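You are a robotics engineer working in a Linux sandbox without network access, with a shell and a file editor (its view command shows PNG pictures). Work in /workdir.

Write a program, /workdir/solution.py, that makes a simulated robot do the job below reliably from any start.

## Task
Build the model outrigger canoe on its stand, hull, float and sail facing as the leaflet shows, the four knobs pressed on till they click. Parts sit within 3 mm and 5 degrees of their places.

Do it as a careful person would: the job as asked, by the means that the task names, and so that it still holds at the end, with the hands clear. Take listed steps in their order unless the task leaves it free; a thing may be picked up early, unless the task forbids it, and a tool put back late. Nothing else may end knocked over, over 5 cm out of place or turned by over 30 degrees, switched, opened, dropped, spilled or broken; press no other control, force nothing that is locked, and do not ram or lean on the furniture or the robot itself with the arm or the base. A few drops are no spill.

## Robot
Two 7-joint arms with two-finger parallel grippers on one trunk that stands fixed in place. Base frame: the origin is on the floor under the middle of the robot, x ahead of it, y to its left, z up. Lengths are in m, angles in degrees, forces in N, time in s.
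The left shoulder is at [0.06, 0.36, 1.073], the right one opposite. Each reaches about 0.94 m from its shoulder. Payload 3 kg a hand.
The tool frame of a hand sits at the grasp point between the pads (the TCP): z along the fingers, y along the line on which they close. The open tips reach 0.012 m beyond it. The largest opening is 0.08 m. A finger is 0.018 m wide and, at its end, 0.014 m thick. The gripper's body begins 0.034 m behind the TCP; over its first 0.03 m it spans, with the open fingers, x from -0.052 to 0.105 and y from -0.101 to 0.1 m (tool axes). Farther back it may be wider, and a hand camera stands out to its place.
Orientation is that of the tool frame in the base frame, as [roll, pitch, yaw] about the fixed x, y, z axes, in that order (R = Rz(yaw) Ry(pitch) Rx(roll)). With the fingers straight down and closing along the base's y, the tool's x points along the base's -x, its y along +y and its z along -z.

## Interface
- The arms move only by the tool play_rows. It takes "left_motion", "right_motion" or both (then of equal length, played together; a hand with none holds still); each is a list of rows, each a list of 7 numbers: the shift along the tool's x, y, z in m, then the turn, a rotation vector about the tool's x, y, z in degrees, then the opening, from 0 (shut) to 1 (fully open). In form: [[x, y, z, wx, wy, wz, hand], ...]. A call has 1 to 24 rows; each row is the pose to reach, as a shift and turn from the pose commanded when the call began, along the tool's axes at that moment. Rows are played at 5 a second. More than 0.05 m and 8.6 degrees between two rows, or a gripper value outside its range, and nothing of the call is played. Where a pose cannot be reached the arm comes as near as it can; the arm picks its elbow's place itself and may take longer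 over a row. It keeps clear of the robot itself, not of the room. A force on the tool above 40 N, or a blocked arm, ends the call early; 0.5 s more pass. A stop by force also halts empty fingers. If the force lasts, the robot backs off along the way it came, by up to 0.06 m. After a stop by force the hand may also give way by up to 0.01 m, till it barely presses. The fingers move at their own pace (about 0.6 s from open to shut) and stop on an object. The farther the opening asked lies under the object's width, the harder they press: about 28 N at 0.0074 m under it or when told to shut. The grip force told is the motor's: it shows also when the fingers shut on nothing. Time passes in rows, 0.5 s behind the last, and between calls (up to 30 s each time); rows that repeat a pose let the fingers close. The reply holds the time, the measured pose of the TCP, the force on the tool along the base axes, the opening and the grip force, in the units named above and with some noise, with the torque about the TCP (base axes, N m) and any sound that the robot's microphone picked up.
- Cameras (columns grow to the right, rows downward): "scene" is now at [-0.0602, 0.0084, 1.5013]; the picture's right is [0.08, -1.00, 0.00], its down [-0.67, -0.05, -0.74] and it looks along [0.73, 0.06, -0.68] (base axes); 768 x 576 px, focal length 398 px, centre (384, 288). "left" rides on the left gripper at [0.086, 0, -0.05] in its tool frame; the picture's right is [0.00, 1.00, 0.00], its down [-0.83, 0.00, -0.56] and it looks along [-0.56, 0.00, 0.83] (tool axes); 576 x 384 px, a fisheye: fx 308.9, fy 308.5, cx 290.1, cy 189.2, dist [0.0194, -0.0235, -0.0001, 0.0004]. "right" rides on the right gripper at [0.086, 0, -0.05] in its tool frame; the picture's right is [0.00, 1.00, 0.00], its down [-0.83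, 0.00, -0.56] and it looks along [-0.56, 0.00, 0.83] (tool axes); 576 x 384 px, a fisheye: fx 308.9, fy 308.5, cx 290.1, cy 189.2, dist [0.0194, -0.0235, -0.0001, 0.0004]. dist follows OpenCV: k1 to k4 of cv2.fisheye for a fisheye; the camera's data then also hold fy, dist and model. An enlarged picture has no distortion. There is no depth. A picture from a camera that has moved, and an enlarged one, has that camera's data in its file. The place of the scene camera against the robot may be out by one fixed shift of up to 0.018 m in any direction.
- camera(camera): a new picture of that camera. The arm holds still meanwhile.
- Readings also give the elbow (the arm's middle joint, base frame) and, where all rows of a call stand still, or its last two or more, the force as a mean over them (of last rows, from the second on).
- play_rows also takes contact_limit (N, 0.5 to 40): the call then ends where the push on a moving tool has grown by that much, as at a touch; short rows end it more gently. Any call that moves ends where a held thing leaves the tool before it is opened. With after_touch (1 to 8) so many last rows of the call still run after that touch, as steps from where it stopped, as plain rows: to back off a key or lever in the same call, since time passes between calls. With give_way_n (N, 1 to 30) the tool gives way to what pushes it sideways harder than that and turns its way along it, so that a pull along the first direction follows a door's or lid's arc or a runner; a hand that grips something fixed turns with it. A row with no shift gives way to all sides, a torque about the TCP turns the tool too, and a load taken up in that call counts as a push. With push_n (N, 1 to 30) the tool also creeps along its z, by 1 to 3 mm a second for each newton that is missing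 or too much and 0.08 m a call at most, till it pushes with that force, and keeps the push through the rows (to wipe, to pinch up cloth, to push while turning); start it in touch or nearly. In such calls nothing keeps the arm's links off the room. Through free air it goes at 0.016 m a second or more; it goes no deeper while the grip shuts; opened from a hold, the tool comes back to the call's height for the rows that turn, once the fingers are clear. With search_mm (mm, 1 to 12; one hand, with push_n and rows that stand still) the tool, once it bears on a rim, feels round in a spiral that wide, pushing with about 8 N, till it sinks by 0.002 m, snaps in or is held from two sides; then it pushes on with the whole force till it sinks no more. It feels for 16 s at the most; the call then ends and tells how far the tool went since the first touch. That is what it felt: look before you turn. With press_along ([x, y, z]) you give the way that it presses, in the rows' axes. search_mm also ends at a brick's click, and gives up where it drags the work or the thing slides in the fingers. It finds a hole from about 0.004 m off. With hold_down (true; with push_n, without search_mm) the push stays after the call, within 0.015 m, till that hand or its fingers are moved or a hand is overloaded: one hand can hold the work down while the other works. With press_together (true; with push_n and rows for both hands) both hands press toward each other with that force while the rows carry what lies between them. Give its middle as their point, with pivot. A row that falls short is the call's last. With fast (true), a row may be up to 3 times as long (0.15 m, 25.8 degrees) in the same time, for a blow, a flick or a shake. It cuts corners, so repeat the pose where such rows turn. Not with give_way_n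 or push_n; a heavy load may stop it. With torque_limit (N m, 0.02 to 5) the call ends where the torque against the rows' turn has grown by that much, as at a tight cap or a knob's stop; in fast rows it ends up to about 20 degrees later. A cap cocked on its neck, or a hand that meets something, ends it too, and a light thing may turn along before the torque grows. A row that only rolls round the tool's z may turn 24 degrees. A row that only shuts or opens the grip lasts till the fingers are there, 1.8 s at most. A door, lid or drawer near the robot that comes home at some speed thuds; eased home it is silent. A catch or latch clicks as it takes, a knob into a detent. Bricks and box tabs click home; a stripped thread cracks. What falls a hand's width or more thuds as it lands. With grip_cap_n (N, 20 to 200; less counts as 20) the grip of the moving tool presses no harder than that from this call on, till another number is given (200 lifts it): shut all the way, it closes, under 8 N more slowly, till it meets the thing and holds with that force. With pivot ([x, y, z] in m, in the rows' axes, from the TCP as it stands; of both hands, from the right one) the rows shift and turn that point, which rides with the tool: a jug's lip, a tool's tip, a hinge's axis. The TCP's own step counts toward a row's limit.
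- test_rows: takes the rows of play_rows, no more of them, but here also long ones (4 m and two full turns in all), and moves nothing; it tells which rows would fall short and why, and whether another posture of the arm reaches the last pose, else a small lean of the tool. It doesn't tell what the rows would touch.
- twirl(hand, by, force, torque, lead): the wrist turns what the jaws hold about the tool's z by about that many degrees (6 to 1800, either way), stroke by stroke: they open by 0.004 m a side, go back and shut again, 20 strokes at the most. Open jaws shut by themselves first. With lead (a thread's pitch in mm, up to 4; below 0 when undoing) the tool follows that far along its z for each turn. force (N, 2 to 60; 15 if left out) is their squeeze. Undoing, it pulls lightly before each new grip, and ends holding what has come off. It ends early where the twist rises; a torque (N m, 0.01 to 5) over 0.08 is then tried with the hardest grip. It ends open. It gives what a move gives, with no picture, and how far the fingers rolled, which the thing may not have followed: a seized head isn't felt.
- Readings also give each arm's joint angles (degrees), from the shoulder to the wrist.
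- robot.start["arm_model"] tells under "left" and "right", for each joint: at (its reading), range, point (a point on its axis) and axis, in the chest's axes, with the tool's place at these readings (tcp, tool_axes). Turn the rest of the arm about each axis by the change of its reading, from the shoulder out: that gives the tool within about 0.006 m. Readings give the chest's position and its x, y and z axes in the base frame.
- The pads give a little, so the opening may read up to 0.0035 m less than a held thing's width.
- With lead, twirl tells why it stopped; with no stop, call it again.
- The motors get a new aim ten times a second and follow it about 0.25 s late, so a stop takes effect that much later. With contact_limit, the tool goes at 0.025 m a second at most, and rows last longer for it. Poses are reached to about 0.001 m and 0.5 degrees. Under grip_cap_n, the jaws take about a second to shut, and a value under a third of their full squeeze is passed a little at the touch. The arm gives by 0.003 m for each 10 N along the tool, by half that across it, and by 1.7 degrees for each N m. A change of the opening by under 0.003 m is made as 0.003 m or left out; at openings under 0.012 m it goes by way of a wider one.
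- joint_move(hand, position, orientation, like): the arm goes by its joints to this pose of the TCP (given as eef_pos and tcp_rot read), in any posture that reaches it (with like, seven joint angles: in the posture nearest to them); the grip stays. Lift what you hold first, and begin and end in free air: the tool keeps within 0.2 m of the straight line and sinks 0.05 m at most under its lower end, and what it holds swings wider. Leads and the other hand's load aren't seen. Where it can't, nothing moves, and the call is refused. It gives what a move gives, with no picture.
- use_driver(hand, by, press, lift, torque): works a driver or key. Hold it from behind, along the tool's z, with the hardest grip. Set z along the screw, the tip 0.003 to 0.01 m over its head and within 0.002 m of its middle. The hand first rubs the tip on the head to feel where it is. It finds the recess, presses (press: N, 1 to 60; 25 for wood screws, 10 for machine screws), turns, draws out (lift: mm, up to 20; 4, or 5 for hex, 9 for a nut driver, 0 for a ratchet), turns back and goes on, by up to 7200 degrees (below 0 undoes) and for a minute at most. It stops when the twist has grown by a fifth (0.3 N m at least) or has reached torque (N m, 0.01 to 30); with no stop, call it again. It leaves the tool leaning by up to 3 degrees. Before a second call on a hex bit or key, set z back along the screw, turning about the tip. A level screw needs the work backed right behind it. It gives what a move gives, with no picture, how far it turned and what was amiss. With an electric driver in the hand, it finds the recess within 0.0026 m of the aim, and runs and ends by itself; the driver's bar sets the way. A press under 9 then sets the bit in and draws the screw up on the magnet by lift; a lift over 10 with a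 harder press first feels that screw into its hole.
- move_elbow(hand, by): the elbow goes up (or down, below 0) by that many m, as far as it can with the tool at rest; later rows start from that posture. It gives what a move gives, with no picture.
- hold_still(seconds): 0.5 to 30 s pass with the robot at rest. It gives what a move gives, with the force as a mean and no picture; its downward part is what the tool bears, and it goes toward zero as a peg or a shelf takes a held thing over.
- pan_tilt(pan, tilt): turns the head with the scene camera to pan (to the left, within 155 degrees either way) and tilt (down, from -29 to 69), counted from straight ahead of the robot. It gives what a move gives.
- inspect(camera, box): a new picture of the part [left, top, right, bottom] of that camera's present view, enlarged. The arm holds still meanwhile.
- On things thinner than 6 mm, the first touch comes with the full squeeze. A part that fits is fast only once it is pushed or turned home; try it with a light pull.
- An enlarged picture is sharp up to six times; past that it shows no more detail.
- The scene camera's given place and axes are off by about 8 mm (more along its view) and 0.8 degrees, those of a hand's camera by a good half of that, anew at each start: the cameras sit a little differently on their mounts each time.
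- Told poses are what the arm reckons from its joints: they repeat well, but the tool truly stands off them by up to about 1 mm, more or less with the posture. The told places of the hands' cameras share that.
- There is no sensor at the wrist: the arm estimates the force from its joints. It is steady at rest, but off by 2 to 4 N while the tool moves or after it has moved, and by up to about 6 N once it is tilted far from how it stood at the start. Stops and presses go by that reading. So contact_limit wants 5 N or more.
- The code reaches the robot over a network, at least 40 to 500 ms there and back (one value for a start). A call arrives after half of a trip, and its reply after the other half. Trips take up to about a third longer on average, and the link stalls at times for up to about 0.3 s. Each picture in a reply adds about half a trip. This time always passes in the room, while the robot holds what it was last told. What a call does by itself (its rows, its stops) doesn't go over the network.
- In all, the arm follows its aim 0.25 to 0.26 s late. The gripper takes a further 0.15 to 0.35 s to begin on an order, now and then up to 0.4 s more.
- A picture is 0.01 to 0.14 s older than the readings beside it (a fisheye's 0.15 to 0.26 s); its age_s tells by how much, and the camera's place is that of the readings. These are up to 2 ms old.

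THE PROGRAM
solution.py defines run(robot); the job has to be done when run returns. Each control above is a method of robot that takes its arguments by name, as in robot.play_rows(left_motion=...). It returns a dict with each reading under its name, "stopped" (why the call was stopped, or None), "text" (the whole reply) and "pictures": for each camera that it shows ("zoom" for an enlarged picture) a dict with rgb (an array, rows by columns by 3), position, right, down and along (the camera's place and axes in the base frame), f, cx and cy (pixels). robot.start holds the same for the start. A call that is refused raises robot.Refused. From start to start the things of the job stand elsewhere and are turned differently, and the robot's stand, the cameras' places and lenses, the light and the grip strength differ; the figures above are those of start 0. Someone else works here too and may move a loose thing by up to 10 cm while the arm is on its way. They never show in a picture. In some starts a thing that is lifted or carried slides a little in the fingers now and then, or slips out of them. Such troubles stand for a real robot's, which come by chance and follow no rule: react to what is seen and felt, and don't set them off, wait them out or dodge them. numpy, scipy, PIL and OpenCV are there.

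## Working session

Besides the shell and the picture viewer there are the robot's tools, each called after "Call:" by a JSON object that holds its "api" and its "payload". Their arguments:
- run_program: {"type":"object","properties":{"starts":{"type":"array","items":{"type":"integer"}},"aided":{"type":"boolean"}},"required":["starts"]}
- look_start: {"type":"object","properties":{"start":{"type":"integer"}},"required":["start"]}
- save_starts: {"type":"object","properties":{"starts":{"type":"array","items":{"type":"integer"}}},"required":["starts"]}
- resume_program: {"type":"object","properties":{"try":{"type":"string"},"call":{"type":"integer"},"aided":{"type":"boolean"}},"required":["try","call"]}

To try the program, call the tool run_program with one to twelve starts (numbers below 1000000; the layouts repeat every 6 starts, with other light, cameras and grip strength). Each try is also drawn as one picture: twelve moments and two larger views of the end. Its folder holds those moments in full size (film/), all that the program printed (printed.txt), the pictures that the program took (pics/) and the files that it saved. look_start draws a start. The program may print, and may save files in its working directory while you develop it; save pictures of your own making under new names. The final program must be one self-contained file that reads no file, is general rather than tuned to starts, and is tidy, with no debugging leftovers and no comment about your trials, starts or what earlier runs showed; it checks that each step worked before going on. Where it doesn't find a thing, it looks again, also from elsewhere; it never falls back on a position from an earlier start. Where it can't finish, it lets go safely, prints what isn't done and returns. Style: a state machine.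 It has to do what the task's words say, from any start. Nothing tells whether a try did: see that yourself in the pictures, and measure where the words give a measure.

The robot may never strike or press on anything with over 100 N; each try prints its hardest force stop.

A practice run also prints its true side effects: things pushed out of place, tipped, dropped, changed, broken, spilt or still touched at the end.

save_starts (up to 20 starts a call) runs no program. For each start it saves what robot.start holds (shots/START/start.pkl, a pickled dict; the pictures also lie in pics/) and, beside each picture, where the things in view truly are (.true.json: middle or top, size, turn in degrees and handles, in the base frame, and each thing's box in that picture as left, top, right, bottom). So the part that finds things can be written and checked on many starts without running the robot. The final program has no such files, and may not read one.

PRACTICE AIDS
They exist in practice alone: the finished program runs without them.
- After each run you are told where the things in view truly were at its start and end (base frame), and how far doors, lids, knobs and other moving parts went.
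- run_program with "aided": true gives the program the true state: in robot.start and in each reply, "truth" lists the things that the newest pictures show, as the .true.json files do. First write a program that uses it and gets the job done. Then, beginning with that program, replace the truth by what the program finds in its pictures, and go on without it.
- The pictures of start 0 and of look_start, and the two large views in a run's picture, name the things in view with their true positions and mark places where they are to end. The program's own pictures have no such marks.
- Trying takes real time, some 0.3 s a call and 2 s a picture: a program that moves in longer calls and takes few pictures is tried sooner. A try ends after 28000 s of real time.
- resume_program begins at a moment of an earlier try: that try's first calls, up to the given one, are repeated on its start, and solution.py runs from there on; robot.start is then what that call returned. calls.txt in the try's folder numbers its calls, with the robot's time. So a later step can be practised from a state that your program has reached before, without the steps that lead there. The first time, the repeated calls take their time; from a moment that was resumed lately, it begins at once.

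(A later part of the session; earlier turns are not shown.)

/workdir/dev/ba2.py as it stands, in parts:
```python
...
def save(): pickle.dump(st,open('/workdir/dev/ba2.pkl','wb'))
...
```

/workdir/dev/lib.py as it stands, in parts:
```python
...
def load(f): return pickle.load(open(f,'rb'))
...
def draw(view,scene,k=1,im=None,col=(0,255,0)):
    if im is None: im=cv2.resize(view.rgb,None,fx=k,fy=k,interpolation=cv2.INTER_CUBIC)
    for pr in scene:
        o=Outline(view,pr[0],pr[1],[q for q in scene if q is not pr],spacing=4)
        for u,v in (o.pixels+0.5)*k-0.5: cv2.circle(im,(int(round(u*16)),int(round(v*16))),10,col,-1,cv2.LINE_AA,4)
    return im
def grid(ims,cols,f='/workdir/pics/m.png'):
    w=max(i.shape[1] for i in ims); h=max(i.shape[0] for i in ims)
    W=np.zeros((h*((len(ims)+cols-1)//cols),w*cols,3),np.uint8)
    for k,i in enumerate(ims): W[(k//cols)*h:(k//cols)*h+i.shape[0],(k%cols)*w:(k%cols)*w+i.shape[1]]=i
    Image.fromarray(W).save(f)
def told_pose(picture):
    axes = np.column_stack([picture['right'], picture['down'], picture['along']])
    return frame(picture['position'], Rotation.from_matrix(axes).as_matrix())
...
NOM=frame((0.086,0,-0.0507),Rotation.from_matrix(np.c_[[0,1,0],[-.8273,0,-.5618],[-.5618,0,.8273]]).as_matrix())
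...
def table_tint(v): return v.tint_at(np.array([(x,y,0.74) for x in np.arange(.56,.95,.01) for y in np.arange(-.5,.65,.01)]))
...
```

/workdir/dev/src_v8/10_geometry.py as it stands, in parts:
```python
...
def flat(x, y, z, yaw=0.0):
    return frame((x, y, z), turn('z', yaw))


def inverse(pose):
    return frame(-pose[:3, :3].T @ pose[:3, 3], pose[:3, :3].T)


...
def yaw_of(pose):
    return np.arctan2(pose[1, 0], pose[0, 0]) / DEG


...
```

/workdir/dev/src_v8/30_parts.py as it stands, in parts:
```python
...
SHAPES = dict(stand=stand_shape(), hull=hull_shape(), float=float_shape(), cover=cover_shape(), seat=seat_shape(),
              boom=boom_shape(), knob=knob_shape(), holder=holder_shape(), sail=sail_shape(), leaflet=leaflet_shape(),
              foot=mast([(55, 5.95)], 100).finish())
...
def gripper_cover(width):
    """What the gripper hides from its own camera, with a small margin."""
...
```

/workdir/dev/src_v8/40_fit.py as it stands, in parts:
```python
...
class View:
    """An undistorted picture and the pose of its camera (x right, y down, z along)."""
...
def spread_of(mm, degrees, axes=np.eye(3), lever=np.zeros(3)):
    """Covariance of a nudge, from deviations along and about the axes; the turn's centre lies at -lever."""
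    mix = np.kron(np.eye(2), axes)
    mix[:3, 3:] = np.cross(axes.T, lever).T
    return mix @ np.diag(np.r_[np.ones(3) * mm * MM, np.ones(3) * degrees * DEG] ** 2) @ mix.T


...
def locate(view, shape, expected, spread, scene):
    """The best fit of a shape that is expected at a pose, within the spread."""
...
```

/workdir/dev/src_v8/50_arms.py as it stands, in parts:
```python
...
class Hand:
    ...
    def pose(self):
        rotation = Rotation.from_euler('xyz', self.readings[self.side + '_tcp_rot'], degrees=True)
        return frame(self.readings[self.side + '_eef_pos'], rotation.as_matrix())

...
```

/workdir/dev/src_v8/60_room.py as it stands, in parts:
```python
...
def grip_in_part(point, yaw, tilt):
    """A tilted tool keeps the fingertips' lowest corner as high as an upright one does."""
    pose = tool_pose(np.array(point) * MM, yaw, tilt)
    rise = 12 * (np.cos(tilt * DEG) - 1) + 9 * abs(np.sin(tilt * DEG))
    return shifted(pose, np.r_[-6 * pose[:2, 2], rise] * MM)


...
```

View /workdir/pics/m95.png

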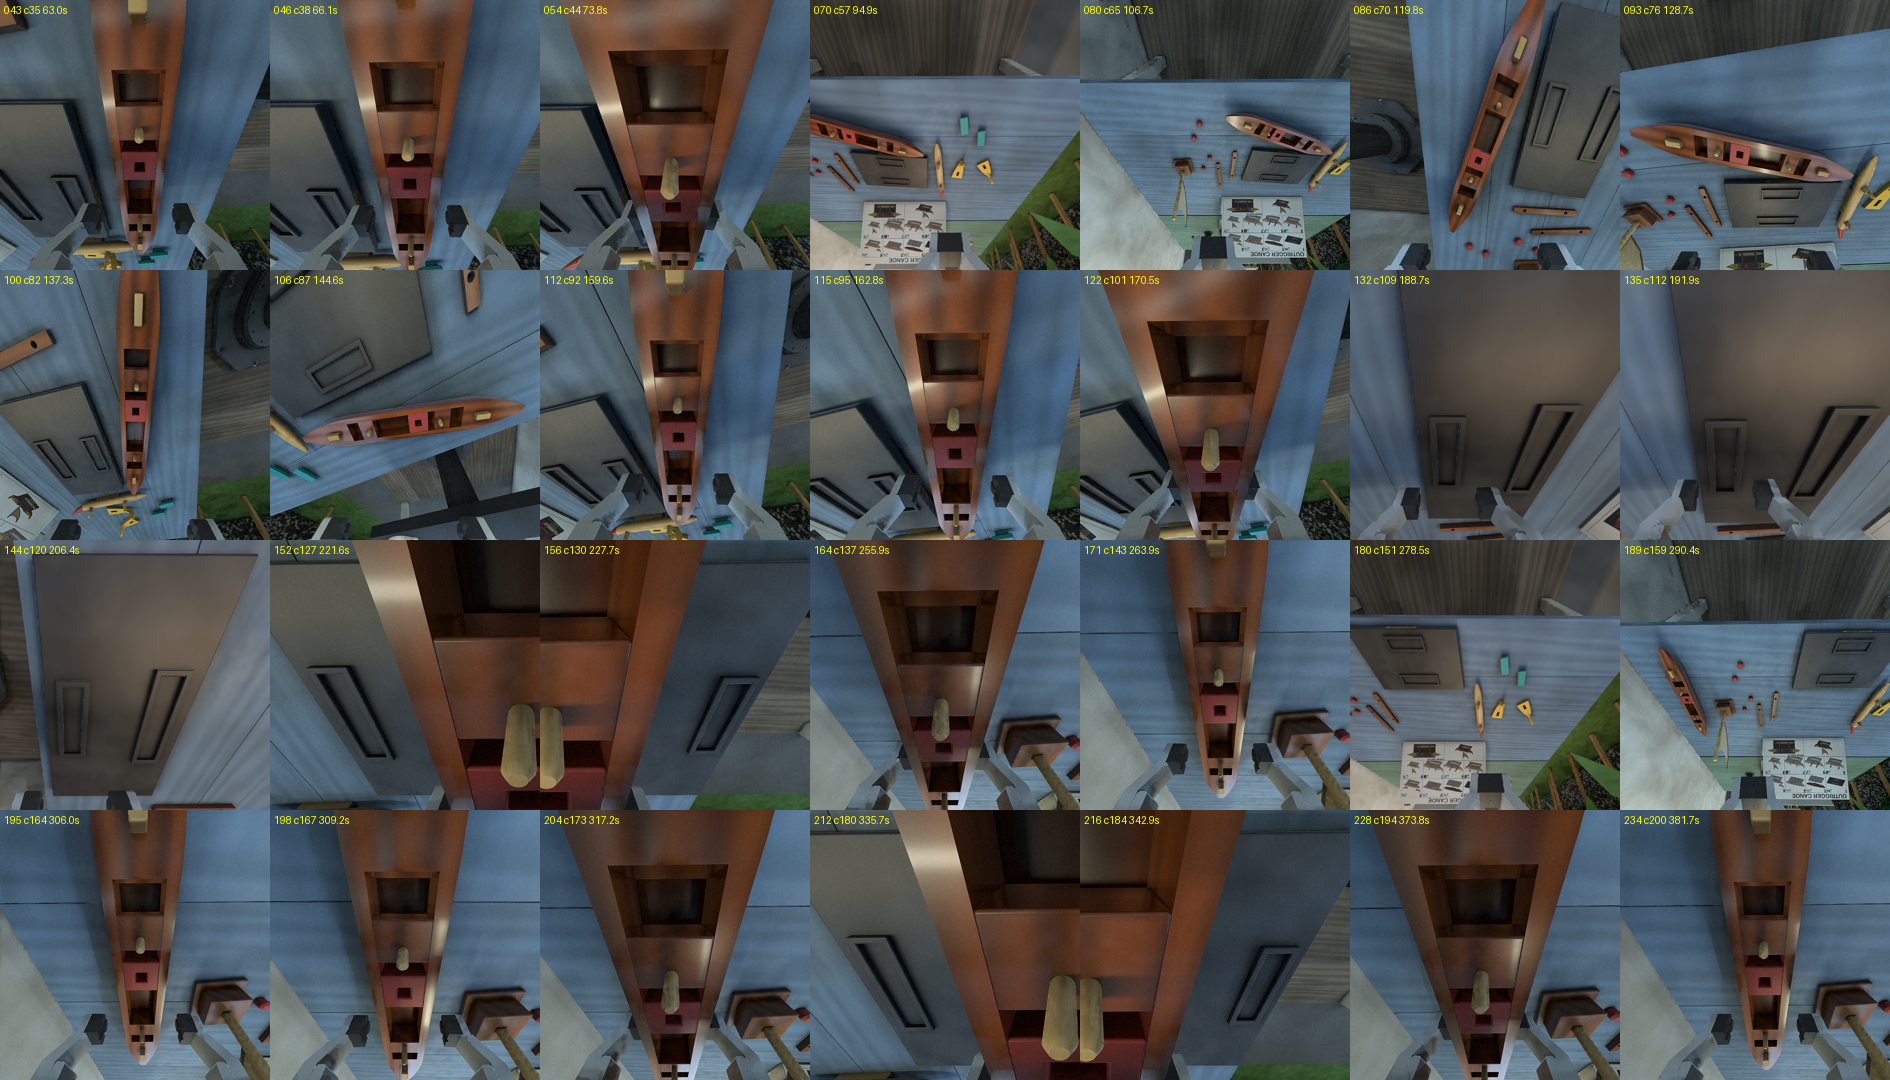

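```bash
cd /workdir; export OMP_NUM_THREADS=1 OPENBLAS_NUM_THREADS=1; cat > /tmp/t95.py <<'EOF'
exec(open('/workdir/dev/lib.py').read())
d='/workdir/runs/062_start95/pics/'
def pic(n):
    j=json.load(open(d+f'{n:03d}_zoom.json')); j['rgb']=np.array(Image.open(d+f'{n:03d}_zoom.png').convert('RGB')); return j
def vw(n,bal=0j,w=0.047):
    j=pic(n); p=told_pose(j); return View(j,p,[(gripper_cover(w),p@inverse(NOM))],bal)
bal=table_tint(vw(189)); print(bal)
ims=[]
for n in (152,156,212,216):
    v=vw(n,bal); tcp=v.pose@inverse(NOM)
    hull=tcp@inverse(grip_in_part((0,0,38),180,0)); 
    hs=[locate(v,SHAPES['hull'],tcp@inverse(grip_in_part((0,0,38),y,0)),spread_of(3,2),[]) for y in (0,180)]
    h=max(hs,key=lambda f:f.merit)
    sc=[(SHAPES['hull'],h.pose)]
    f=locate(v,SHAPES['stand'],flat(.626,.092,.74,-90),spread_of([3,3,1],[.3,.3,1]),sc)
    print(n,'hull',round(h.merit,2),'stand q %.2f p %.2f c %.2f merit %.2f n %.0f'%(f.quality,f.proof,f.colour,f.merit,f.points),f.pose[:3,3]*1e3,yaw_of(f.pose))
    ims.append(draw(v,sc+[(SHAPES['stand'],f.pose)]))
grid(ims[:2],2)
EOF
python3 /tmp/t95.py; cat dev/merits.py
```

```text
(-0.20853662490844727-0.1327223777770996j)
152 hull 0.91 stand q 0.66 p 0.71 c 0.74 merit 0.82 n 416 [626.313  95.693 742.69 ] -89.4276531378391
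156 hull 0.87 stand q 0.72 p 0.73 c -0.61 merit 0.40 n 388 [625.321  93.637 744.158] -89.81253793833253
212 hull 0.65 stand q 0.66 p 0.70 c 0.64 merit 0.77 n 420 [626.595  95.635 742.93 ] -89.38806123892276
216 hull 0.91 stand q 0.70 p 0.71 c -0.61 merit 0.39 n 388 [625.315  93.735 743.721] -89.89992260391227
import re,glob,collections
import numpy as np
D=collections.defaultdict(list)
for f in sorted(glob.glob('runs/03[5-9]_start*/log.txt')+glob.glob('runs/04*_start*/log.txt')):
    state=''
    for line in open(f):
        if line.startswith('=='): state=line.split('(')[0][3:].strip()
        m=re.match(r'\s+fit (\w+) q ([\d.]+) p ([\d.]+) c ([\d.]+)',line)
        if m and m[1] in ('stand','hull','float') and state.split()[0] not in ('review','survey'):
            D[m[1],state.split()[0]].append((float(m[2]),float(m[3]),float(m[4]),f.split('/')[1],state))
for k,v in sorted(D.items()):
    v.sort(key=lambda r:r[0]+r[1]); print(k,len(v),v[:4])
```

```bash
cd /workdir; python3 - <<'EOF'
import glob,re,collections,numpy as np
R=collections.defaultdict(list)
for f in sorted(glob.glob('runs/04[2-9]*/log.txt')+glob.glob('runs/05[0-8]*/log.txt')):
    st=step=''
    L=open(f).read().split('\n')
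    for i,l in enumerate(L):
        if l.startswith('=='): st=l.split()[1]; step=' '.join(l.split('(')[0].split()[2:]).split()[-1:] ; step=l.split('(')[0].split()[2:]; step=next((w for w in step if w in('hull','float','cover','seat','boom','knob','sail')),'')
        m=re.match(r'   fit (\w+) q ([\d.]+) p ([\d.]+) c (-?[\d.]+) n (\d+)',l)
        if m:
            q,p,c=map(float,m.groups()[1:4]); bad=any('Trouble' in x for x in L[i+1:i+2])
            R[m[1],st,step].append((.6*q+.4*p+.3*c,.6*q+.4*p,c,bad,f.split('/')[1]))
for k,v in sorted(R.items()):
    ok=[x for x in v if not x[3]]; bad=[x for x in v if x[3]]
    if not ok: continue
    a=np.array([x[:3] for x in ok])
    if a[:,0].min()<0.72 and k[0] in('stand','hull','float'): print(k,len(ok),'merit min %.2f p5 %.2f med %.2f | edges min %.2f p5 %.2f| colour min %.2f p5 %.2f'%(a[:,0].min(),np.percentile(a[:,0],5),np.median(a[:,0]),a[:,1].min(),np.percentile(a[:,1],5),a[:,2].min(),np.percentile(a[:,2],5)),'rejected',[(round(x[1],2),x[2]) for x in bad][:6])
EOF
```

```text
('hull', 'bring', 'sail') 40 merit min 0.69 p5 0.83 med 0.91 | edges min 0.55 p5 0.68| colour min 0.25 p5 0.28 rejected []
('hull', 'enter', 'sail') 40 merit min 0.68 p5 0.78 med 0.88 | edges min 0.57 p5 0.67| colour min 0.21 p5 0.24 rejected []
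('hull', 'put_down', 'hull') 13 merit min 0.28 p5 0.36 med 0.98 | edges min 0.33 p5 0.39| colour min -0.16 p5 -0.10 rejected []
('stand', 'align', 'float') 48 merit min 0.65 p5 0.80 med 0.92 | edges min 0.45 p5 0.63| colour min 0.49 p5 0.50 rejected []
('stand', 'bring', 'hull') 84 merit min 0.55 p5 0.76 med 0.98 | edges min 0.56 p5 0.63| colour min -0.35 p5 0.42 rejected []
('stand', 'enter', 'float') 45 merit min 0.58 p5 0.81 med 0.92 | edges min 0.42 p5 0.64| colour min 0.46 p5 0.54 rejected []
('stand', 'return_stand', 'sail') 40 merit min 0.72 p5 0.76 med 0.89 | edges min 0.48 p5 0.54| colour min 0.62 p5 0.68 rejected []
('stand', 'slide_stand', 'hull') 126 merit min 0.50 p5 0.86 med 0.96 | edges min 0.31 p5 0.56| colour min 0.62 p5 0.93 rejected [(0.13, -0.33), (0.13, -0.35), (0.19, -0.49), (0.18, -0.46), (0.19, 0.19), (0.15, 0.09)]
```

```bash
cd /workdir; cat > dev/pm.py <<'EOF'
"""pm.py run first last cols: montage of a try's own pictures, with call, time and tool position"""
import glob,json,sys
import numpy as np
from PIL import Image, ImageDraw
d=glob.glob('/workdir/runs/'+sys.argv[1])[0]; a,b,cols=map(int,sys.argv[2:5])
fs=sorted(glob.glob(d+'/pics/*_zoom.png'),key=lambda f:int(f.split('/')[-1].split('_')[0]))
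ins=[c for c in (l.split() for l in open(d+'/calls.txt')) if c[-1]=='inspect']
sel=list(zip(fs,ins))[a:b if b else None]; W=H=1890//cols
m=Image.new('RGB',(W*cols,H*((len(sel)+cols-1)//cols)))
for i,(f,c) in enumerate(sel):
    j=json.load(open(f[:-3]+'json'))
    im=Image.open(f).convert('RGB'); im.thumbnail((W,H)); ImageDraw.Draw(im).text((4,4),f'{f.split("/")[-1][:-9]} c{c[0]} {c[1]}s\n{[round(x*1e3) for x in j["position"]]}',fill='yellow')
    m.paste(im,((i%cols)*W,(i//cols)*H))
m.save('/workdir/pics/m.png'); print(len(fs))
EOF
python3 dev/pm.py 062_start95 -36 0 9; cp pics/m.png pics/m95.png; python3 dev/pm.py 062_start87 -36 0 9; cp pics/m.png pics/m87.png; awk '$2>1330' runs/062_start87/calls.txt | awk '{printf "%s:%s:%s ", $1,$2,substr($4,1,1)}'; grep -h -B3 -A3 "fit stand q 0.3[0-9]" runs/04[2-9]*/log.txt runs/05[0-8]*/log.txt | grep -v TRUTH | cut -c1-150 | head -30
```

```text
111
150
760:1330.3:p 761:1331.6:h 762:1331.9:i 763:1335.9:p 764:1337.1:p 765:1339.8:p 766:1341.8:p 767:1343.8:p 768:1344.9:p 769:1346.2:h 770:1346.5:i 771:1348.6:p 772:1349.9:h 773:1350.2:i 774:1351.9:p 775:1353.1:p 776:1354.7:p 777:1356.2:p 778:1357.5:h 779:1357.8:i 780:1374.3:p 781:1376.4:p 782:1378.6:p 783:1380.7:p 784:1382.1:j 785:1383.7:j 786:1385.7:p 787:1387.0:j 788:1388.4:j 789:1390.2:p 790:1391.8:p 791:1393.5:p 792:1394.9:p 793:1396.3:p 794:1397.7:h 795:1398.0:i 796:1401.0:p 797:1402.4:j 798:1404.4:p 799:1405.4:p 800:1406.4:p 801:1408.2:p 802:1412.8:p 803:1415.6:p 804:1416.8:p 805:1418.8:j 806:1420.1:j 807:1423.2:p 808:1424.5:h 809:1424.8:i 810:1428.6:p 811:1430.7:j 812:1432.0:j 813:1434.8:p 814:1436.5:p 815:1437.6:p 816:1439.4:p 817:1444.0:p 818:1446.0:p 819:1447.2:p 820:1448.7:j 821:1451.8:p 822:1453.1:h 823:1453.4:i 824:1457.1:p 825:1459.2:j 826:1460.6:j 827:1462.9:p 828:1463.9:p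 829:1464.9:p 830:1466.7:p 831:1471.4:p 832:1473.4:p 833:1474.6:p 834:1475.9:j 835:1477.2:j 836:1480.4:p 837:1481.7:h 838:1482.0:i 839:1485.2:p 840:1486.5:j 841:1488.0:j 842:1490.0:p 843:1491.1:p 844:1492.1:p 845:1493.9:p 846:1499.2:p 847:1501.2:p 848:1502.6:p 849:1504.9:j 850:1508.0:p 851:1509.3:h 852:1509.6:i 853:1512.9:p 854:1514.2:j 855:1515.6:j 856:1517.6:p 857:1518.6:p 858:1519.6:p 859:1521.4:p 860:1526.7:p 861:1528.8:p 862:1530.2:p 863:1532.3:j 864:1533.6:j 865:1536.6:p 866:1537.9:h 867:1538.2:i 868:1541.2:p 869:1542.5:j 870:1543.8:j 871:1545.9:p 872:1546.9:p 873:1547.9:p 874:1549.7:p 875:1554.2:p 876:1556.1:p 877:1557.3:p 878:1558.9:j 879:1561.9:p 880:1563.2:h 881:1563.5:i 882:1566.7:p 883:1568.0:j 884:1569.4:j 885:1571.4:p 886:1572.4:p 887:1573.7:p 888:1575.5:p 889:1579.9:p 890:1582.7:p 891:1584.0:p 892:1586.1:j 893:1587.4:j 894:1590.3:p 895:1591.7:h 896:1592.0:i 897:1595.8:p 898:1597.9:j 899:1599.2:j 900:1602.1:p 901:1603.1:p 902:1604.1:p 903:1605.9:p 904:1611.2:p 905:1613.2:p 906:1614.6:p 907:1617.0:j 908:1620.0:p 909:1621.3:h 910:1621.6:i 911:1624.8:p 912:1626.2:j 913:1627.6:j 914:1629.6:p 915:1630.6:p 916:1631.6:p 917:1633.4:p 918:1639.1:p 919:1641.2:p 920:1642.5:p 921:1643.8:j 922:1645.1:j 923:1648.1:p 924:1649.4:h 925:1649.7:i 926:1652.8:p 927:1654.1:j 928:1655.4:j 929:1657.4:p 930:1658.5:p 931:1659.5:p 932:1661.3:p 933:1665.9:p 934:1668.1:p 935:1669.2:p 936:1670.6:j 937:1671.8:j 938:1674.8:p 939:1676.1:h 940:1676.4:i 941:1679.5:p 942:1680.8:j 943:1682.2:j 944:1684.2:p 945:1685.2:p 946:1686.2:p 947:1688.2:p 948:1693.6:p 949:1695.6:p 950:1697.5:p 951:1698.9:j 952:1700.1:j 953:1703.2:p 954:1704.5:h 955:1704.8:i 956:1707.9:p 957:1709.2:j 958:1710.7:j 959:1713.5:p 960:1715.2:p 961:1716.3:p 962:1724.4:p 963:1726.4:p 964:1727.9:j 965:1735.5:p 966:1737.5:p 967:1739.5:p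 968:1741.0:j 969:1743.0:p 970:1744.8:p 971:1746.2:p 972:1747.7:j 973:1750.5:p 974:1751.8:h 975:1752.2:i 976:1754.1:p 977:1755.8:p 978:1757.6:p 979:1759.4:p 980:1761.0:p 981:1762.4:p 982:1765.2:p 983:1767.2:p 984:1769.3:p 985:1770.7:p 986:1772.1:p 987:1773.5:p 988:1774.9:p c103 181.6 joint_move l   [698.9 169.1 915. ] yaw -69 F [0.3 0.6 0.8] w 45.2 g 0 j3 1 j7 -53 ey 0.29 
c104 183.5 play_rows l 5  [761.   72.5 815.6] yaw -87 F [ 1.5 -0.3 -1.1] w 45.2 g 0 j3 4 j7 -62 ey 0.25 
c106 view 20 left f=264
   fit stand q 0.32 p 0.31 c 0.66 n 722 d [-18.55   4.46  -0.03   0.    -0.02   0.19] at [793.   80.3 740. ] -86.5 [-0. -0.]
c107 186.7 play_rows l 1  [742.2  77.3 796.4] yaw -87 F [1.  1.6 1.4] w 45.2 g 0 j3 5 j7 -62 ey 0.25 
c109 view 21 left f=260
   fit stand q 0.33 p 0.29 c 0.62 n 633 d [-0.1   1.74  0.03  0.01 -0.01  0.43] at [792.9  82.1 740. ] -86.1 [-0. -0.]
c110 189.9 play_rows l 2  [742.9  78.2 783. ] yaw -86 F [-0.1  1.1  0. ] w 45.2 g 0 j3 4 j7 -61 ey 0.25 
c111 191.2 play_rows l 3  [742.   78.7 770.9] yaw -86 F [0.6 2.2 0.3] w 45.2 g 0 j3 5 j7 -61 ey 0.25 
c112 192.8 play_rows l 2  [742.   78.7 770.8] yaw -86 F [0.6 2.2 0.3] w 0.0 g 30 j3 4 j7 -61 ey 0.25 
```

View /workdir/pics/m95.png

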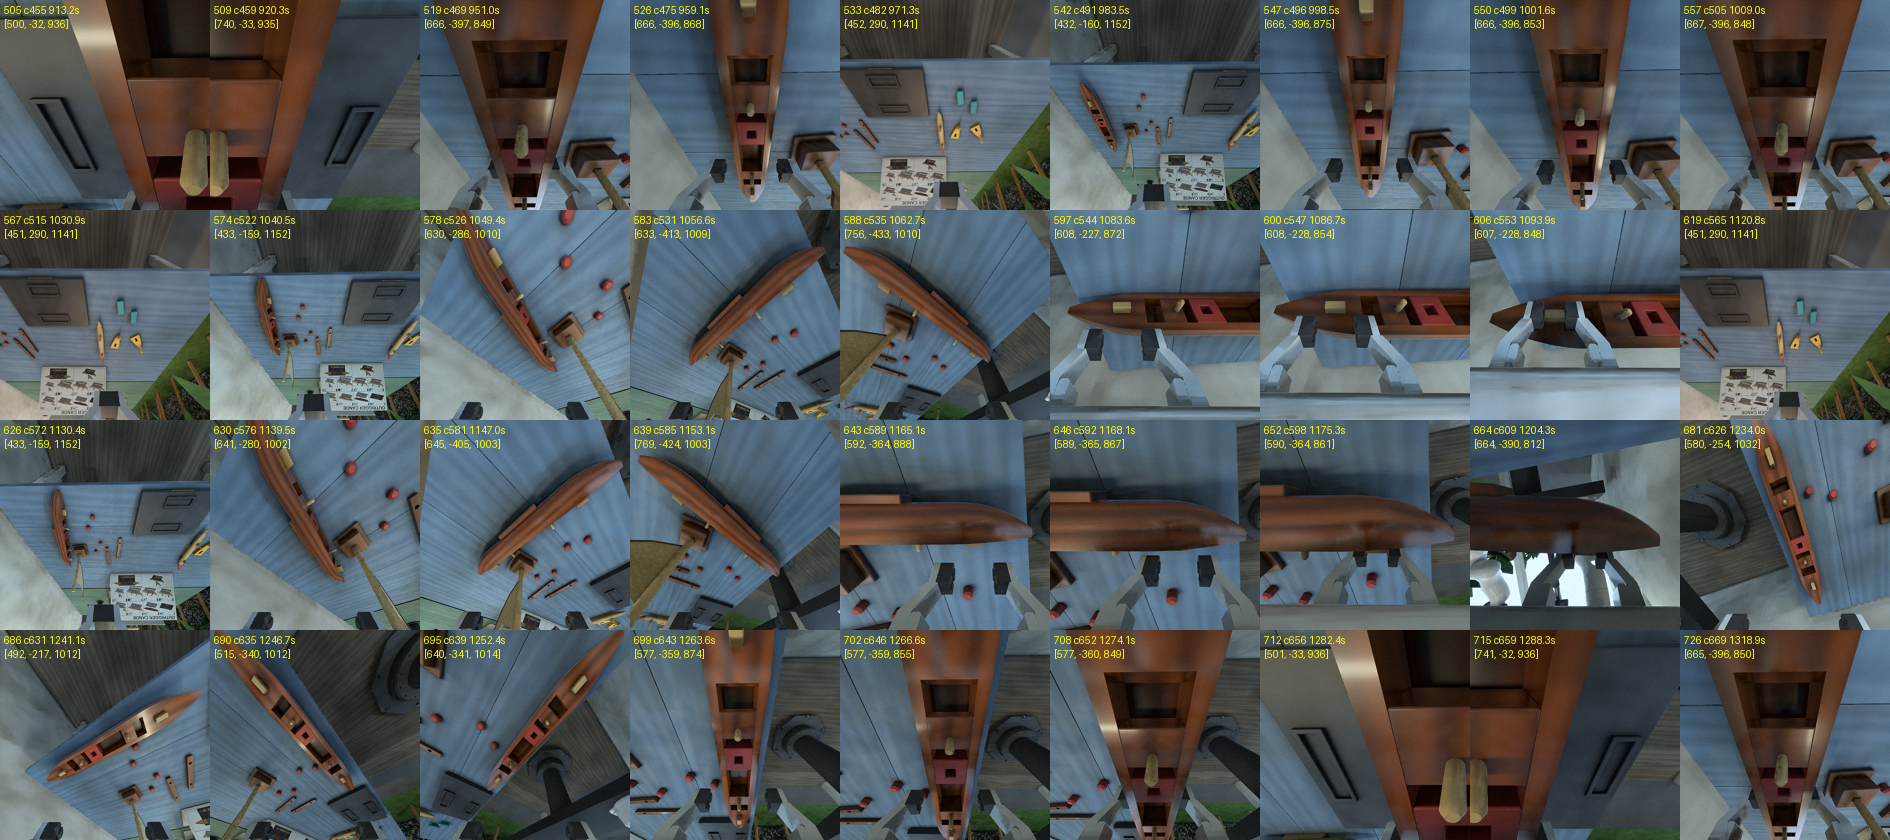

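View /workdir/pics/m87.png

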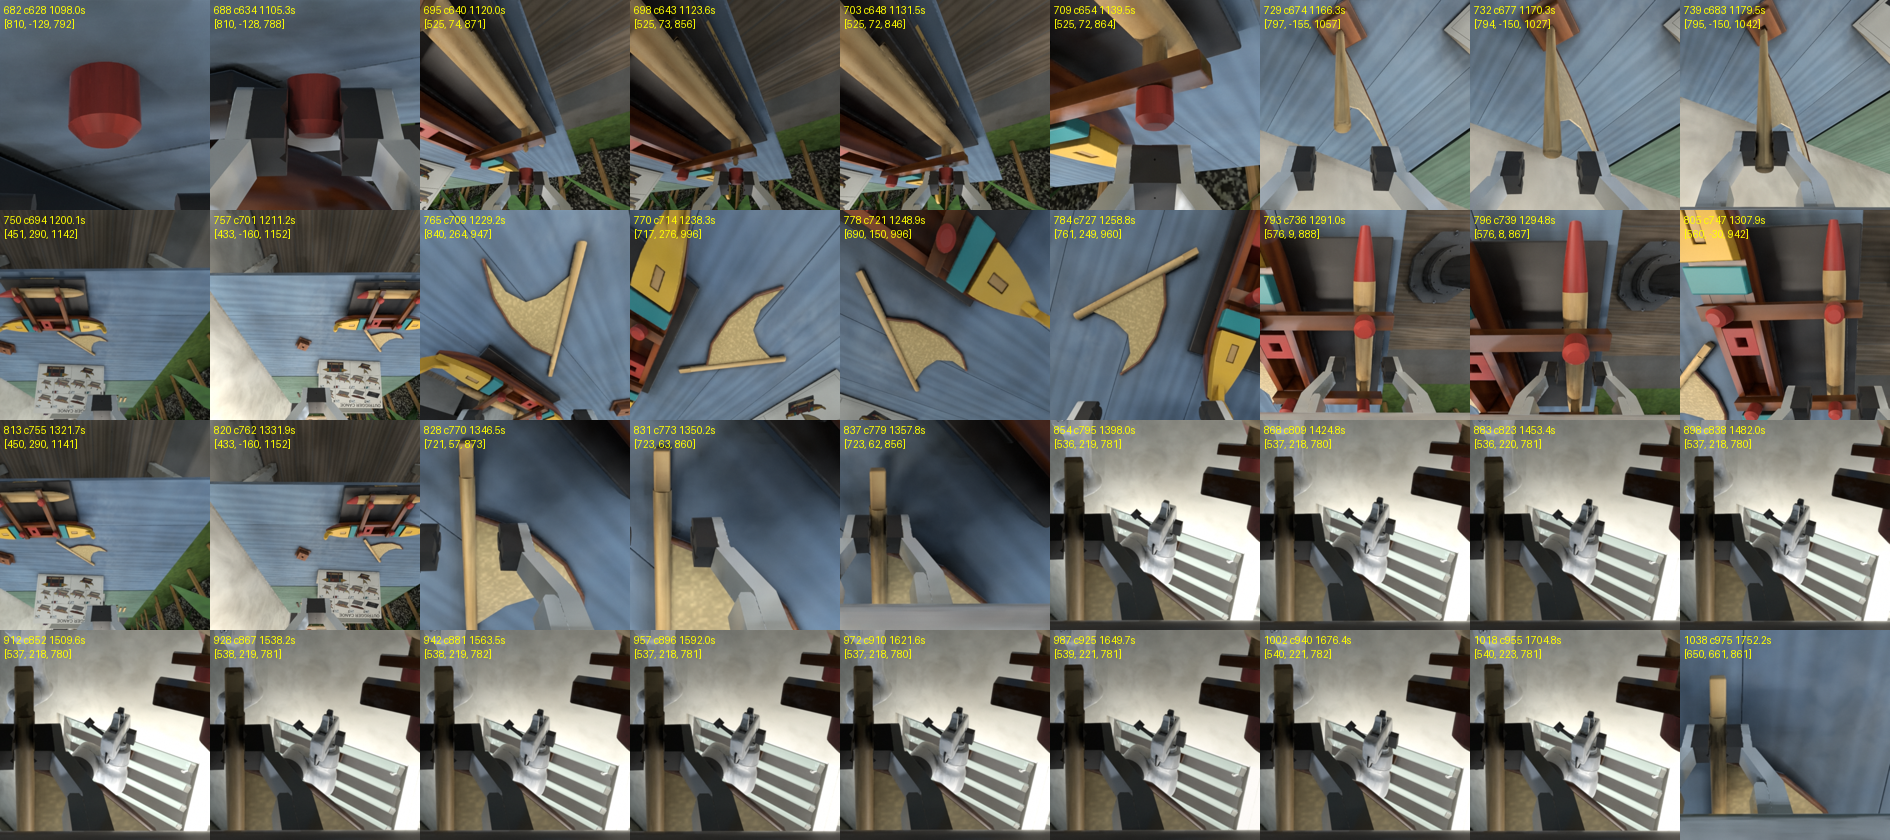

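```bash
cd /workdir; cat > solution.py <<'EOF'
import pickle
def run(robot):
    s=robot.start
    print(s.get('text'))
    pickle.dump({k:v for k,v in s.items() if k!='pictures'},open('start.pkl','wb'))
    for pan,tilt in ((10,35),):
        robot.pan_tilt(pan=pan,tilt=tilt)
        robot.camera(camera='scene')
EOF
```

```text
(no output)
```

Call:
{"api": "resume_program", "payload": {"try": "062_start87", "call": 802}}

```text
start 87: the program ran to its end; ended at 1415 s after 2 calls; force stops 0; side effects: cn sail is still touched; picture: runs/063_start87/film.png
truly, at the start (base frame, m): canoe stand middle [0.808, 0.098, 0.751], turned -98.0 degrees; canoe hull middle [0.662, 0.077, 0.772], turned -91.0 degrees; outrigger float middle [0.843, 0.269, 0.772], turned -2.0 degrees; canoe sail middle [0.89, -0.255, 0.859], turned 152.0 degrees; deck cover middle [0.823, 0.354, 0.763], turned -171.0 degrees; canoe seat middle [0.615, 0.337, 0.749], turned -80.0 degrees; cross boom middle [0.871, -0.083, 0.745], turned 0.0 degrees; deck cover middle [0.722, 0.469, 0.763], turned 18.0 degrees; canoe seat middle [0.825, 0.443, 0.749], turned -130.0 degrees; cross boom middle [0.795, -0.152, 0.745], turned 1.0 degrees; boom knob middle [0.579, -0.171, 0.747], turned -155.0 degrees; boom knob middle [0.742, -0.294, 0.747], turned -170.0 degrees; boom knob middle [0.722, -0.078, 0.747], turned -142.0 degrees; boom knob middle [0.675, -0.149, 0.747], turned 158.0 degrees; mast holder middle [0.836, -0.227, 0.756], turned 152.0 degrees
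truly, at the end (base frame, m): canoe stand middle [0.61, 0.065, 0.751], turned -89.0 degrees; canoe hull middle [0.655, 0.066, 0.789], turned -89.0 degrees; outrigger float middle [0.56, 0.063, 0.789], turned -89.0 degrees; canoe sail middle [0.52, 0.107, 0.953], turned 137.0 degrees; deck cover middle [0.653, 0.214, 0.826], turned 91.0 degrees; canoe seat middle [0.653, 0.151, 0.802], turned 91.0 degrees; cross boom middle [0.607, 0.122, 0.808], turned 2.0 degrees; deck cover middle [0.659, -0.081, 0.826], turned -88.0 degrees; canoe seat middle [0.657, -0.019, 0.802], turned 90.0 degrees; cross boom middle [0.608, 0.007, 0.808], turned 1.0 degrees; boom knob middle [0.654, 0.124, 0.821], turned 180.0 degrees; boom knob middle [0.657, 0.008, 0.821], turned -148.0 degrees; boom knob middle [0.559, 0.121, 0.821], turned 129.0 degrees; boom knob middle [0.561, 0.005, 0.821], turned -126.0 degrees
time_s: 1412.8
left_eef_pos: [0.4865, 0.1579, 0.8816]
left_tcp_rot: [179.8, 67.4, 50.3]
left_ft_force: [0.8, 2.8, 1.6]
left_torque: [-0.2, 0.29, 0.27]
left_grip_width: 0.0105
left_grip_force: 30.0
left_joint angles: [5.7, 28.4, 0.4, 118.7, 50.3, 87.2, -153.1]
left_elbow: [0.2819, 0.3368, 1.3121]
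right_eef_pos: [0.4571, -0.0474, 1.0801]
right_tcp_rot: [179.7, 0.0, 155.8]
right_ft_force: [0.9, -0.3, 1.6]
right_torque: [0.1, 0.05, 0.12]
right_grip_width: 0.032
right_grip_force: 0.1
right_joint angles: [30.2, -7.8, 7.7, 126.2, 1.3, 61.3, 61.3]
right_elbow: [0.0869, -0.3311, 1.3972]
right joints allow a turn about the tool's z of: [60.0, -270.0]
chest position: [0.0001, 0.0002, 1.073]
chest axes: [[1.0, -0.0001, -0.0001], [0.0001, 1.0, -0.0002], [0.0001, 0.0002, 1.0]]
head pan, tilt: [7.0, 43.2]
```

```bash
cd /workdir; cp dev/final_062.py solution.py; ls runs/063_start87 runs/063_start87/pics runs/058_start81/*pick*| tail -20; cat dev/sim.py
```

```text
runs/058_start81/s0295_pick.pkl
runs/058_start81/s0330_pick.pkl
runs/058_start81/s0359_pick.pkl
runs/058_start81/s0406_pick.pkl
runs/058_start81/s0452_pick.pkl
runs/058_start81/s0499_pick.pkl
runs/058_start81/s0632_pick.pkl

runs/063_start87:
calls.txt
film
film.png
pics
printed.txt
solution.py
start.pkl

runs/063_start87/pics:
864_scene.json
864_scene.png
"""sim.py first last [v] [drop=kind]: planning-only runs on real (0-5) and jittered (>=100) layouts; >=1000 with a moved thing"""
exec(open('/workdir/dev/lib.py').read())
snap=load('/workdir/runs/023_start0/s0214_pick.pkl')
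RANGES=dict(stand=[(812,88,-90,22,18,13)],hull=[(648,57,-90,32,32,11)],holder=[(808,-250,180,35,40,30)],float=[(865,272,0,90,10,6)],
 cover=[(850,350,180,85,15,35),(810,455,0,90,18,40)],seat=[(660,335,-90,65,45,35),(740,385,-90,90,60,40)],boom=[(815,-92,0,60,28,12),(820,-155,0,45,18,10)],
 knob=[(640,-200,0,65,60,180),(660,-220,0,65,70,180),(690,-140,0,80,85,180),(730,-220,0,80,80,180)])
def layout(s):
    if s<100 or s>=1000:
        L=[Thing(k,p) for k,p in truth(1002+s%6)]
        sail=[t for t in L if t.kind=='sail'][0]
        if not any(t.kind=='holder' for t in L):
            sail.pose=flat(0.861-0.059*.99,-0.255+0.009,0.7475,171); L.append(Thing('holder',raised(sail.pose,-0.0075)))
        if not any(t.kind=='leaflet' for t in L): L.append(Thing('leaflet',flat(1.045,0.025,0.74,-90)))
        return L
    r=np.random.default_rng(s)
    L=[Thing('leaflet',flat(1.045,0.025,0.74,-90))]
    for k,rs in RANGES.items():
        for x,y,a,dx,dy,da in rs:
            for n in range(300):
                u=r.uniform(-1,1,3); p=flat((x+u[0]*dx)*MM,(y+u[1]*dy)*MM,0.74,a+u[2]*da)@frame(-SHAPES[k].middle*[1,1,0])
                new=[Thing(k,p)]+([Thing('sail',raised(p,0.0075))] if k=='holder' else [])
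                if cKDTree(cloud_of([t for t in L if t.kind!='sail'])[:,:2]).query(new[0].cloud[:,:2])[0].min()>(0.018 if k not in('stand',) else 0.002): break
            else: return layout(100+(s*7+1)%900)
            L+=new
    return L
def com(shape):
    v=np.array([ConvexHull(b[0]).volume for b in shape.blocks]); return v@np.array([b[0].mean(0) for b in shape.blocks])/v.sum()
def settle(shape,R):
    c=com(shape); E=shape.extremes-c; r=np.random.default_rng(0); h=lambda Rs:-(Rs[:,2]@E.T).min(1)
    for size in [0.03]*120+[0.01]*30+[0.002]*30:
        Rs=Rotation.from_rotvec(r.normal(size=(60,3))*[size,size,0]).as_matrix()@R; Rs[0]=R; R=Rs[h(Rs).argmin()]
    return R
def fall(t,R,spread):
    """rest the thing on the table or the stand's plate near its xy"""
    R=settle(t.shape,R); others=J.room.others(t) if t in J.room.things else J.room.things; stand=J.room.the('stand')
    tree=cKDTree(cloud_of([o for o in J.world if o is not t and o.kind!='stand'])); m=t.middle.copy(); st=cKDTree(stand.cloud)
    for n in range(3000):
        p=frame(rotation=R); p[:3,3]=m-R@t.shape.middle+np.r_[RNG.normal(size=2)*(spread+n*1e-4),0]
        loc=carry(inverse(stand.pose),carry(p,com(t.shape))); on=np.all(np.abs(loc[:2])<[0.125,0.075])
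        p[2,3]+=0.74+0.016*on-carry(p,t.shape.extremes)[:,2].min(); c=Thing(t.kind,p).cloud
        if c[:,0].min()>0.53 and tree.query(c)[0].min()>0.002 and (on or st.query(c)[0].min()>0.002): break
    t.pose=p
    if t.kind=='boom' and p[2,2]<0: t.pose=p@frame(2*t.shape.middle,turn('x',180))
    t.astray=bool(lean_of(t.pose)>3 or on or t.kind=='sail')
    if not t.astray: t.pose=flat(*t.pose[:2,3],0.74,yaw_of(t.pose))
    J.trace.append(f'<{t.kind} lean {lean_of(t.pose):.0f}{" ON" if on else ""} {(t.middle[:2]*1e3).round()}>')
class Robot:
    class Refused(Exception): pass
    def __init__(s): s.start=dict(snap['start'],pictures=snap['lens'],**snap['readings'])
def setpose(h,p):
    h.readings[h.side+'_eef_pos']=p[:3,3]; h.readings[h.side+'_tcp_rot']=Rotation.from_matrix(p[:3,:3]).as_euler('xyz',degrees=True)
    if h.load: h.load.thing.pose=p@h.load.in_tool
def play(self,poses,**o):
    if not self.arm.solve(np.array(poses))[1].all(): J.notes.append('IK!'+J.state+' '+str(J.step and J.step.name)+' '+str((np.array(poses)[~self.arm.solve(np.array(poses))[1]][-1,:3,3]*1e3).round()))
    if self.load and J.drop_in is not None and J.state in('bring','put_down','hold_aside') and self.load.thing.kind==J.drop:
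        J.drop_in-=len(poses)
        if J.drop_in<=0:
            setpose(self,poses[J.drop_in-1]); J.drop_in=None; self.readings[self.side+'_grip_width']=0; t=self.load.thing
            R=Rotation.random(random_state=RNG).as_matrix() if t.shape.radius<0.07 else t.pose[:3,:3]@turn('x',RNG.choice([-90,90]))
            fall(t,R,0.015); raise Dropped(t.kind+' dropped')
    setpose(self,poses[-1]); w=self.opening
    if w==0 and getattr(J,'closing',None) and len(poses)==2 and np.allclose(*poses): w=J.closing-0.001; J.closing=None
    elif w==0 and self.load: w=self.load.width
    self.readings[self.side+'_grip_width']=w; self.readings[self.side+'_joint angles']=np.zeros(7)
    return dict(stopped=None,text='snap')
Hand.play=play; Hand.look=lambda *a,**k:type('V',(),dict(tint_at=lambda s,p:0))(); Hand.calibrate=lambda s:setattr(s,'trust',1)
def find(s,v,t,sp):
    if t.kind==J.move and s.state=='pick':
        J.move=None
        for n in range(300):
            a=RNG.uniform(0,6.28); d=RNG.uniform(0.03,0.1); p=shifted(t.pose,(d*np.cos(a),d*np.sin(a),0)); c=Thing(t.kind,p).cloud
            pts=cloud_of([o for o in J.world if o is not t]); pts=pts[pts[:,2]<c[:,2].max()+0.003]
            if c[:,0].min()>0.54 and cKDTree(pts[:,:2]).query(c[:,:2])[0].min()>0.008:
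                t.pose=p; s.room.forget(t); J.trace.append(f'<moved {t.kind} {(t.middle[:2]*1e3).round()}>'); raise Lost('moved')
    return t.pose
Skills.see=find; Skills.find_load=Job.look_at_joint=lambda *a,**k:None
_ci=Skills.close_in
def ci(s,t,p):
    s.closing=p.width; w=t.pose@p.grip; s.trace.append(f'[{p.hand.side[0]} {np.degrees(np.arcsin(w[2,0])):.0f}/{np.degrees(np.arcsin(w[2,1])):.0f}]'); return _ci(s,t,p)
Skills.close_in=ci
_sd=Skills.set_down
def sd(s,hand,places):
    t=hand.load.thing; _sd(s,hand,places)
    if t.astray or lean_of(t.pose)>1:
        s.trace.append(f'(let go lean {lean_of(t.pose):.0f} fall {t.corners[:,2].min()*1e3-740:.0f})'); fall(t,t.pose[:3,:3],0.001)
Skills.set_down=sd
def measure_table(room,views): room.front,room.right,room.left=0.525,-0.535,0.69
def take_stock(room,views,kinds): room.things+=[t for t in J.world if t not in room.things and t.kind in kinds and not t.astray]
def confirm(*a): pass
def leads(room,views,kind): return [t.middle for t in J.world if t not in room.things and t.kind==kind]
def recognise(room,views,kind,g=()):
    if len(views)<3: J.notes.append(f'{len(views)} views')
    return next(t for t in J.world if t not in room.things and t.kind==kind)
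def say(*w): J.notes.append(' '.join(map(str,w)))
_src=[n for n,f in vars(Job).items() if callable(f)]
def _wrap(n):
    f=getattr(Job,n)
    def w(s):
        s.state=n
        if n in('pick','pick_aside','slide_stand','recover','hold_up'): s.trace.append(n.replace('pick','p')+':'+(s.thing.kind if s.thing and n[0]=='p' else ''))
        if n=='recover': s.patience-=8
        return f(s)
    setattr(Job,n,w)
for n in _src[_src.index('calibrate'):]:
    if n!='set_aside': _wrap(n)
def plot(L,f='/workdir/pics/m.png'):
    im=np.full((500,1100,3),255,np.uint8)
    for t in L:
        for p in t.cloud: cv2.circle(im,(int((0.55-p[1])*1000),int((1.0-p[0])*1000)),1,(int(min(255,(p[2]-.74)*2500)),100,0 if not t.step else 255),-1)
    Image.fromarray(im).save(f)
if __name__=='__main__':
  opt=dict(a.split('=') for a in sys.argv[3:] if '=' in a); V='v' in sys.argv
  for s in range(int(sys.argv[1]),int(sys.argv[2])+1):
    RNG=np.random.default_rng(s); J=Job(Robot()); J.world=layout(s); J.notes=[]; J.trace=['']; t0=time.time()
    pick=lambda k:(opt[k].split(',')[s%len(opt[k].split(','))] if k in opt else None)
    J.drop,J.move=pick('drop'),pick('move'); J.drop_in=int(RNG.integers(1,30*KIT[J.drop])) if J.drop else None
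    for side,h in J.hands.items(): setpose(h,tool_pose(REST[side]))
    J.run(); ok=any(n.startswith('The canoe is built') for n in J.notes)
    tr=J.trace if V else [t for i,t in enumerate(J.trace) if t.startswith(('p_a','slide','hold','<','(')) or J.trace[i-1].startswith('p_a')]
    print(s,'OK' if ok else 'FAIL',round(time.time()-t0),[n[:70] for n in dict.fromkeys(J.notes) if n!='The canoe is built.' and 'dropped' not in n and 'moved' not in n],' '.join(tr),flush=True)
    if not ok and V: plot(J.world)
```

```bash
cd /workdir; cp $(ls runs/063_start87/pics/*scene.png | tail -1) pics/m.png
```

```text
(no output)
```

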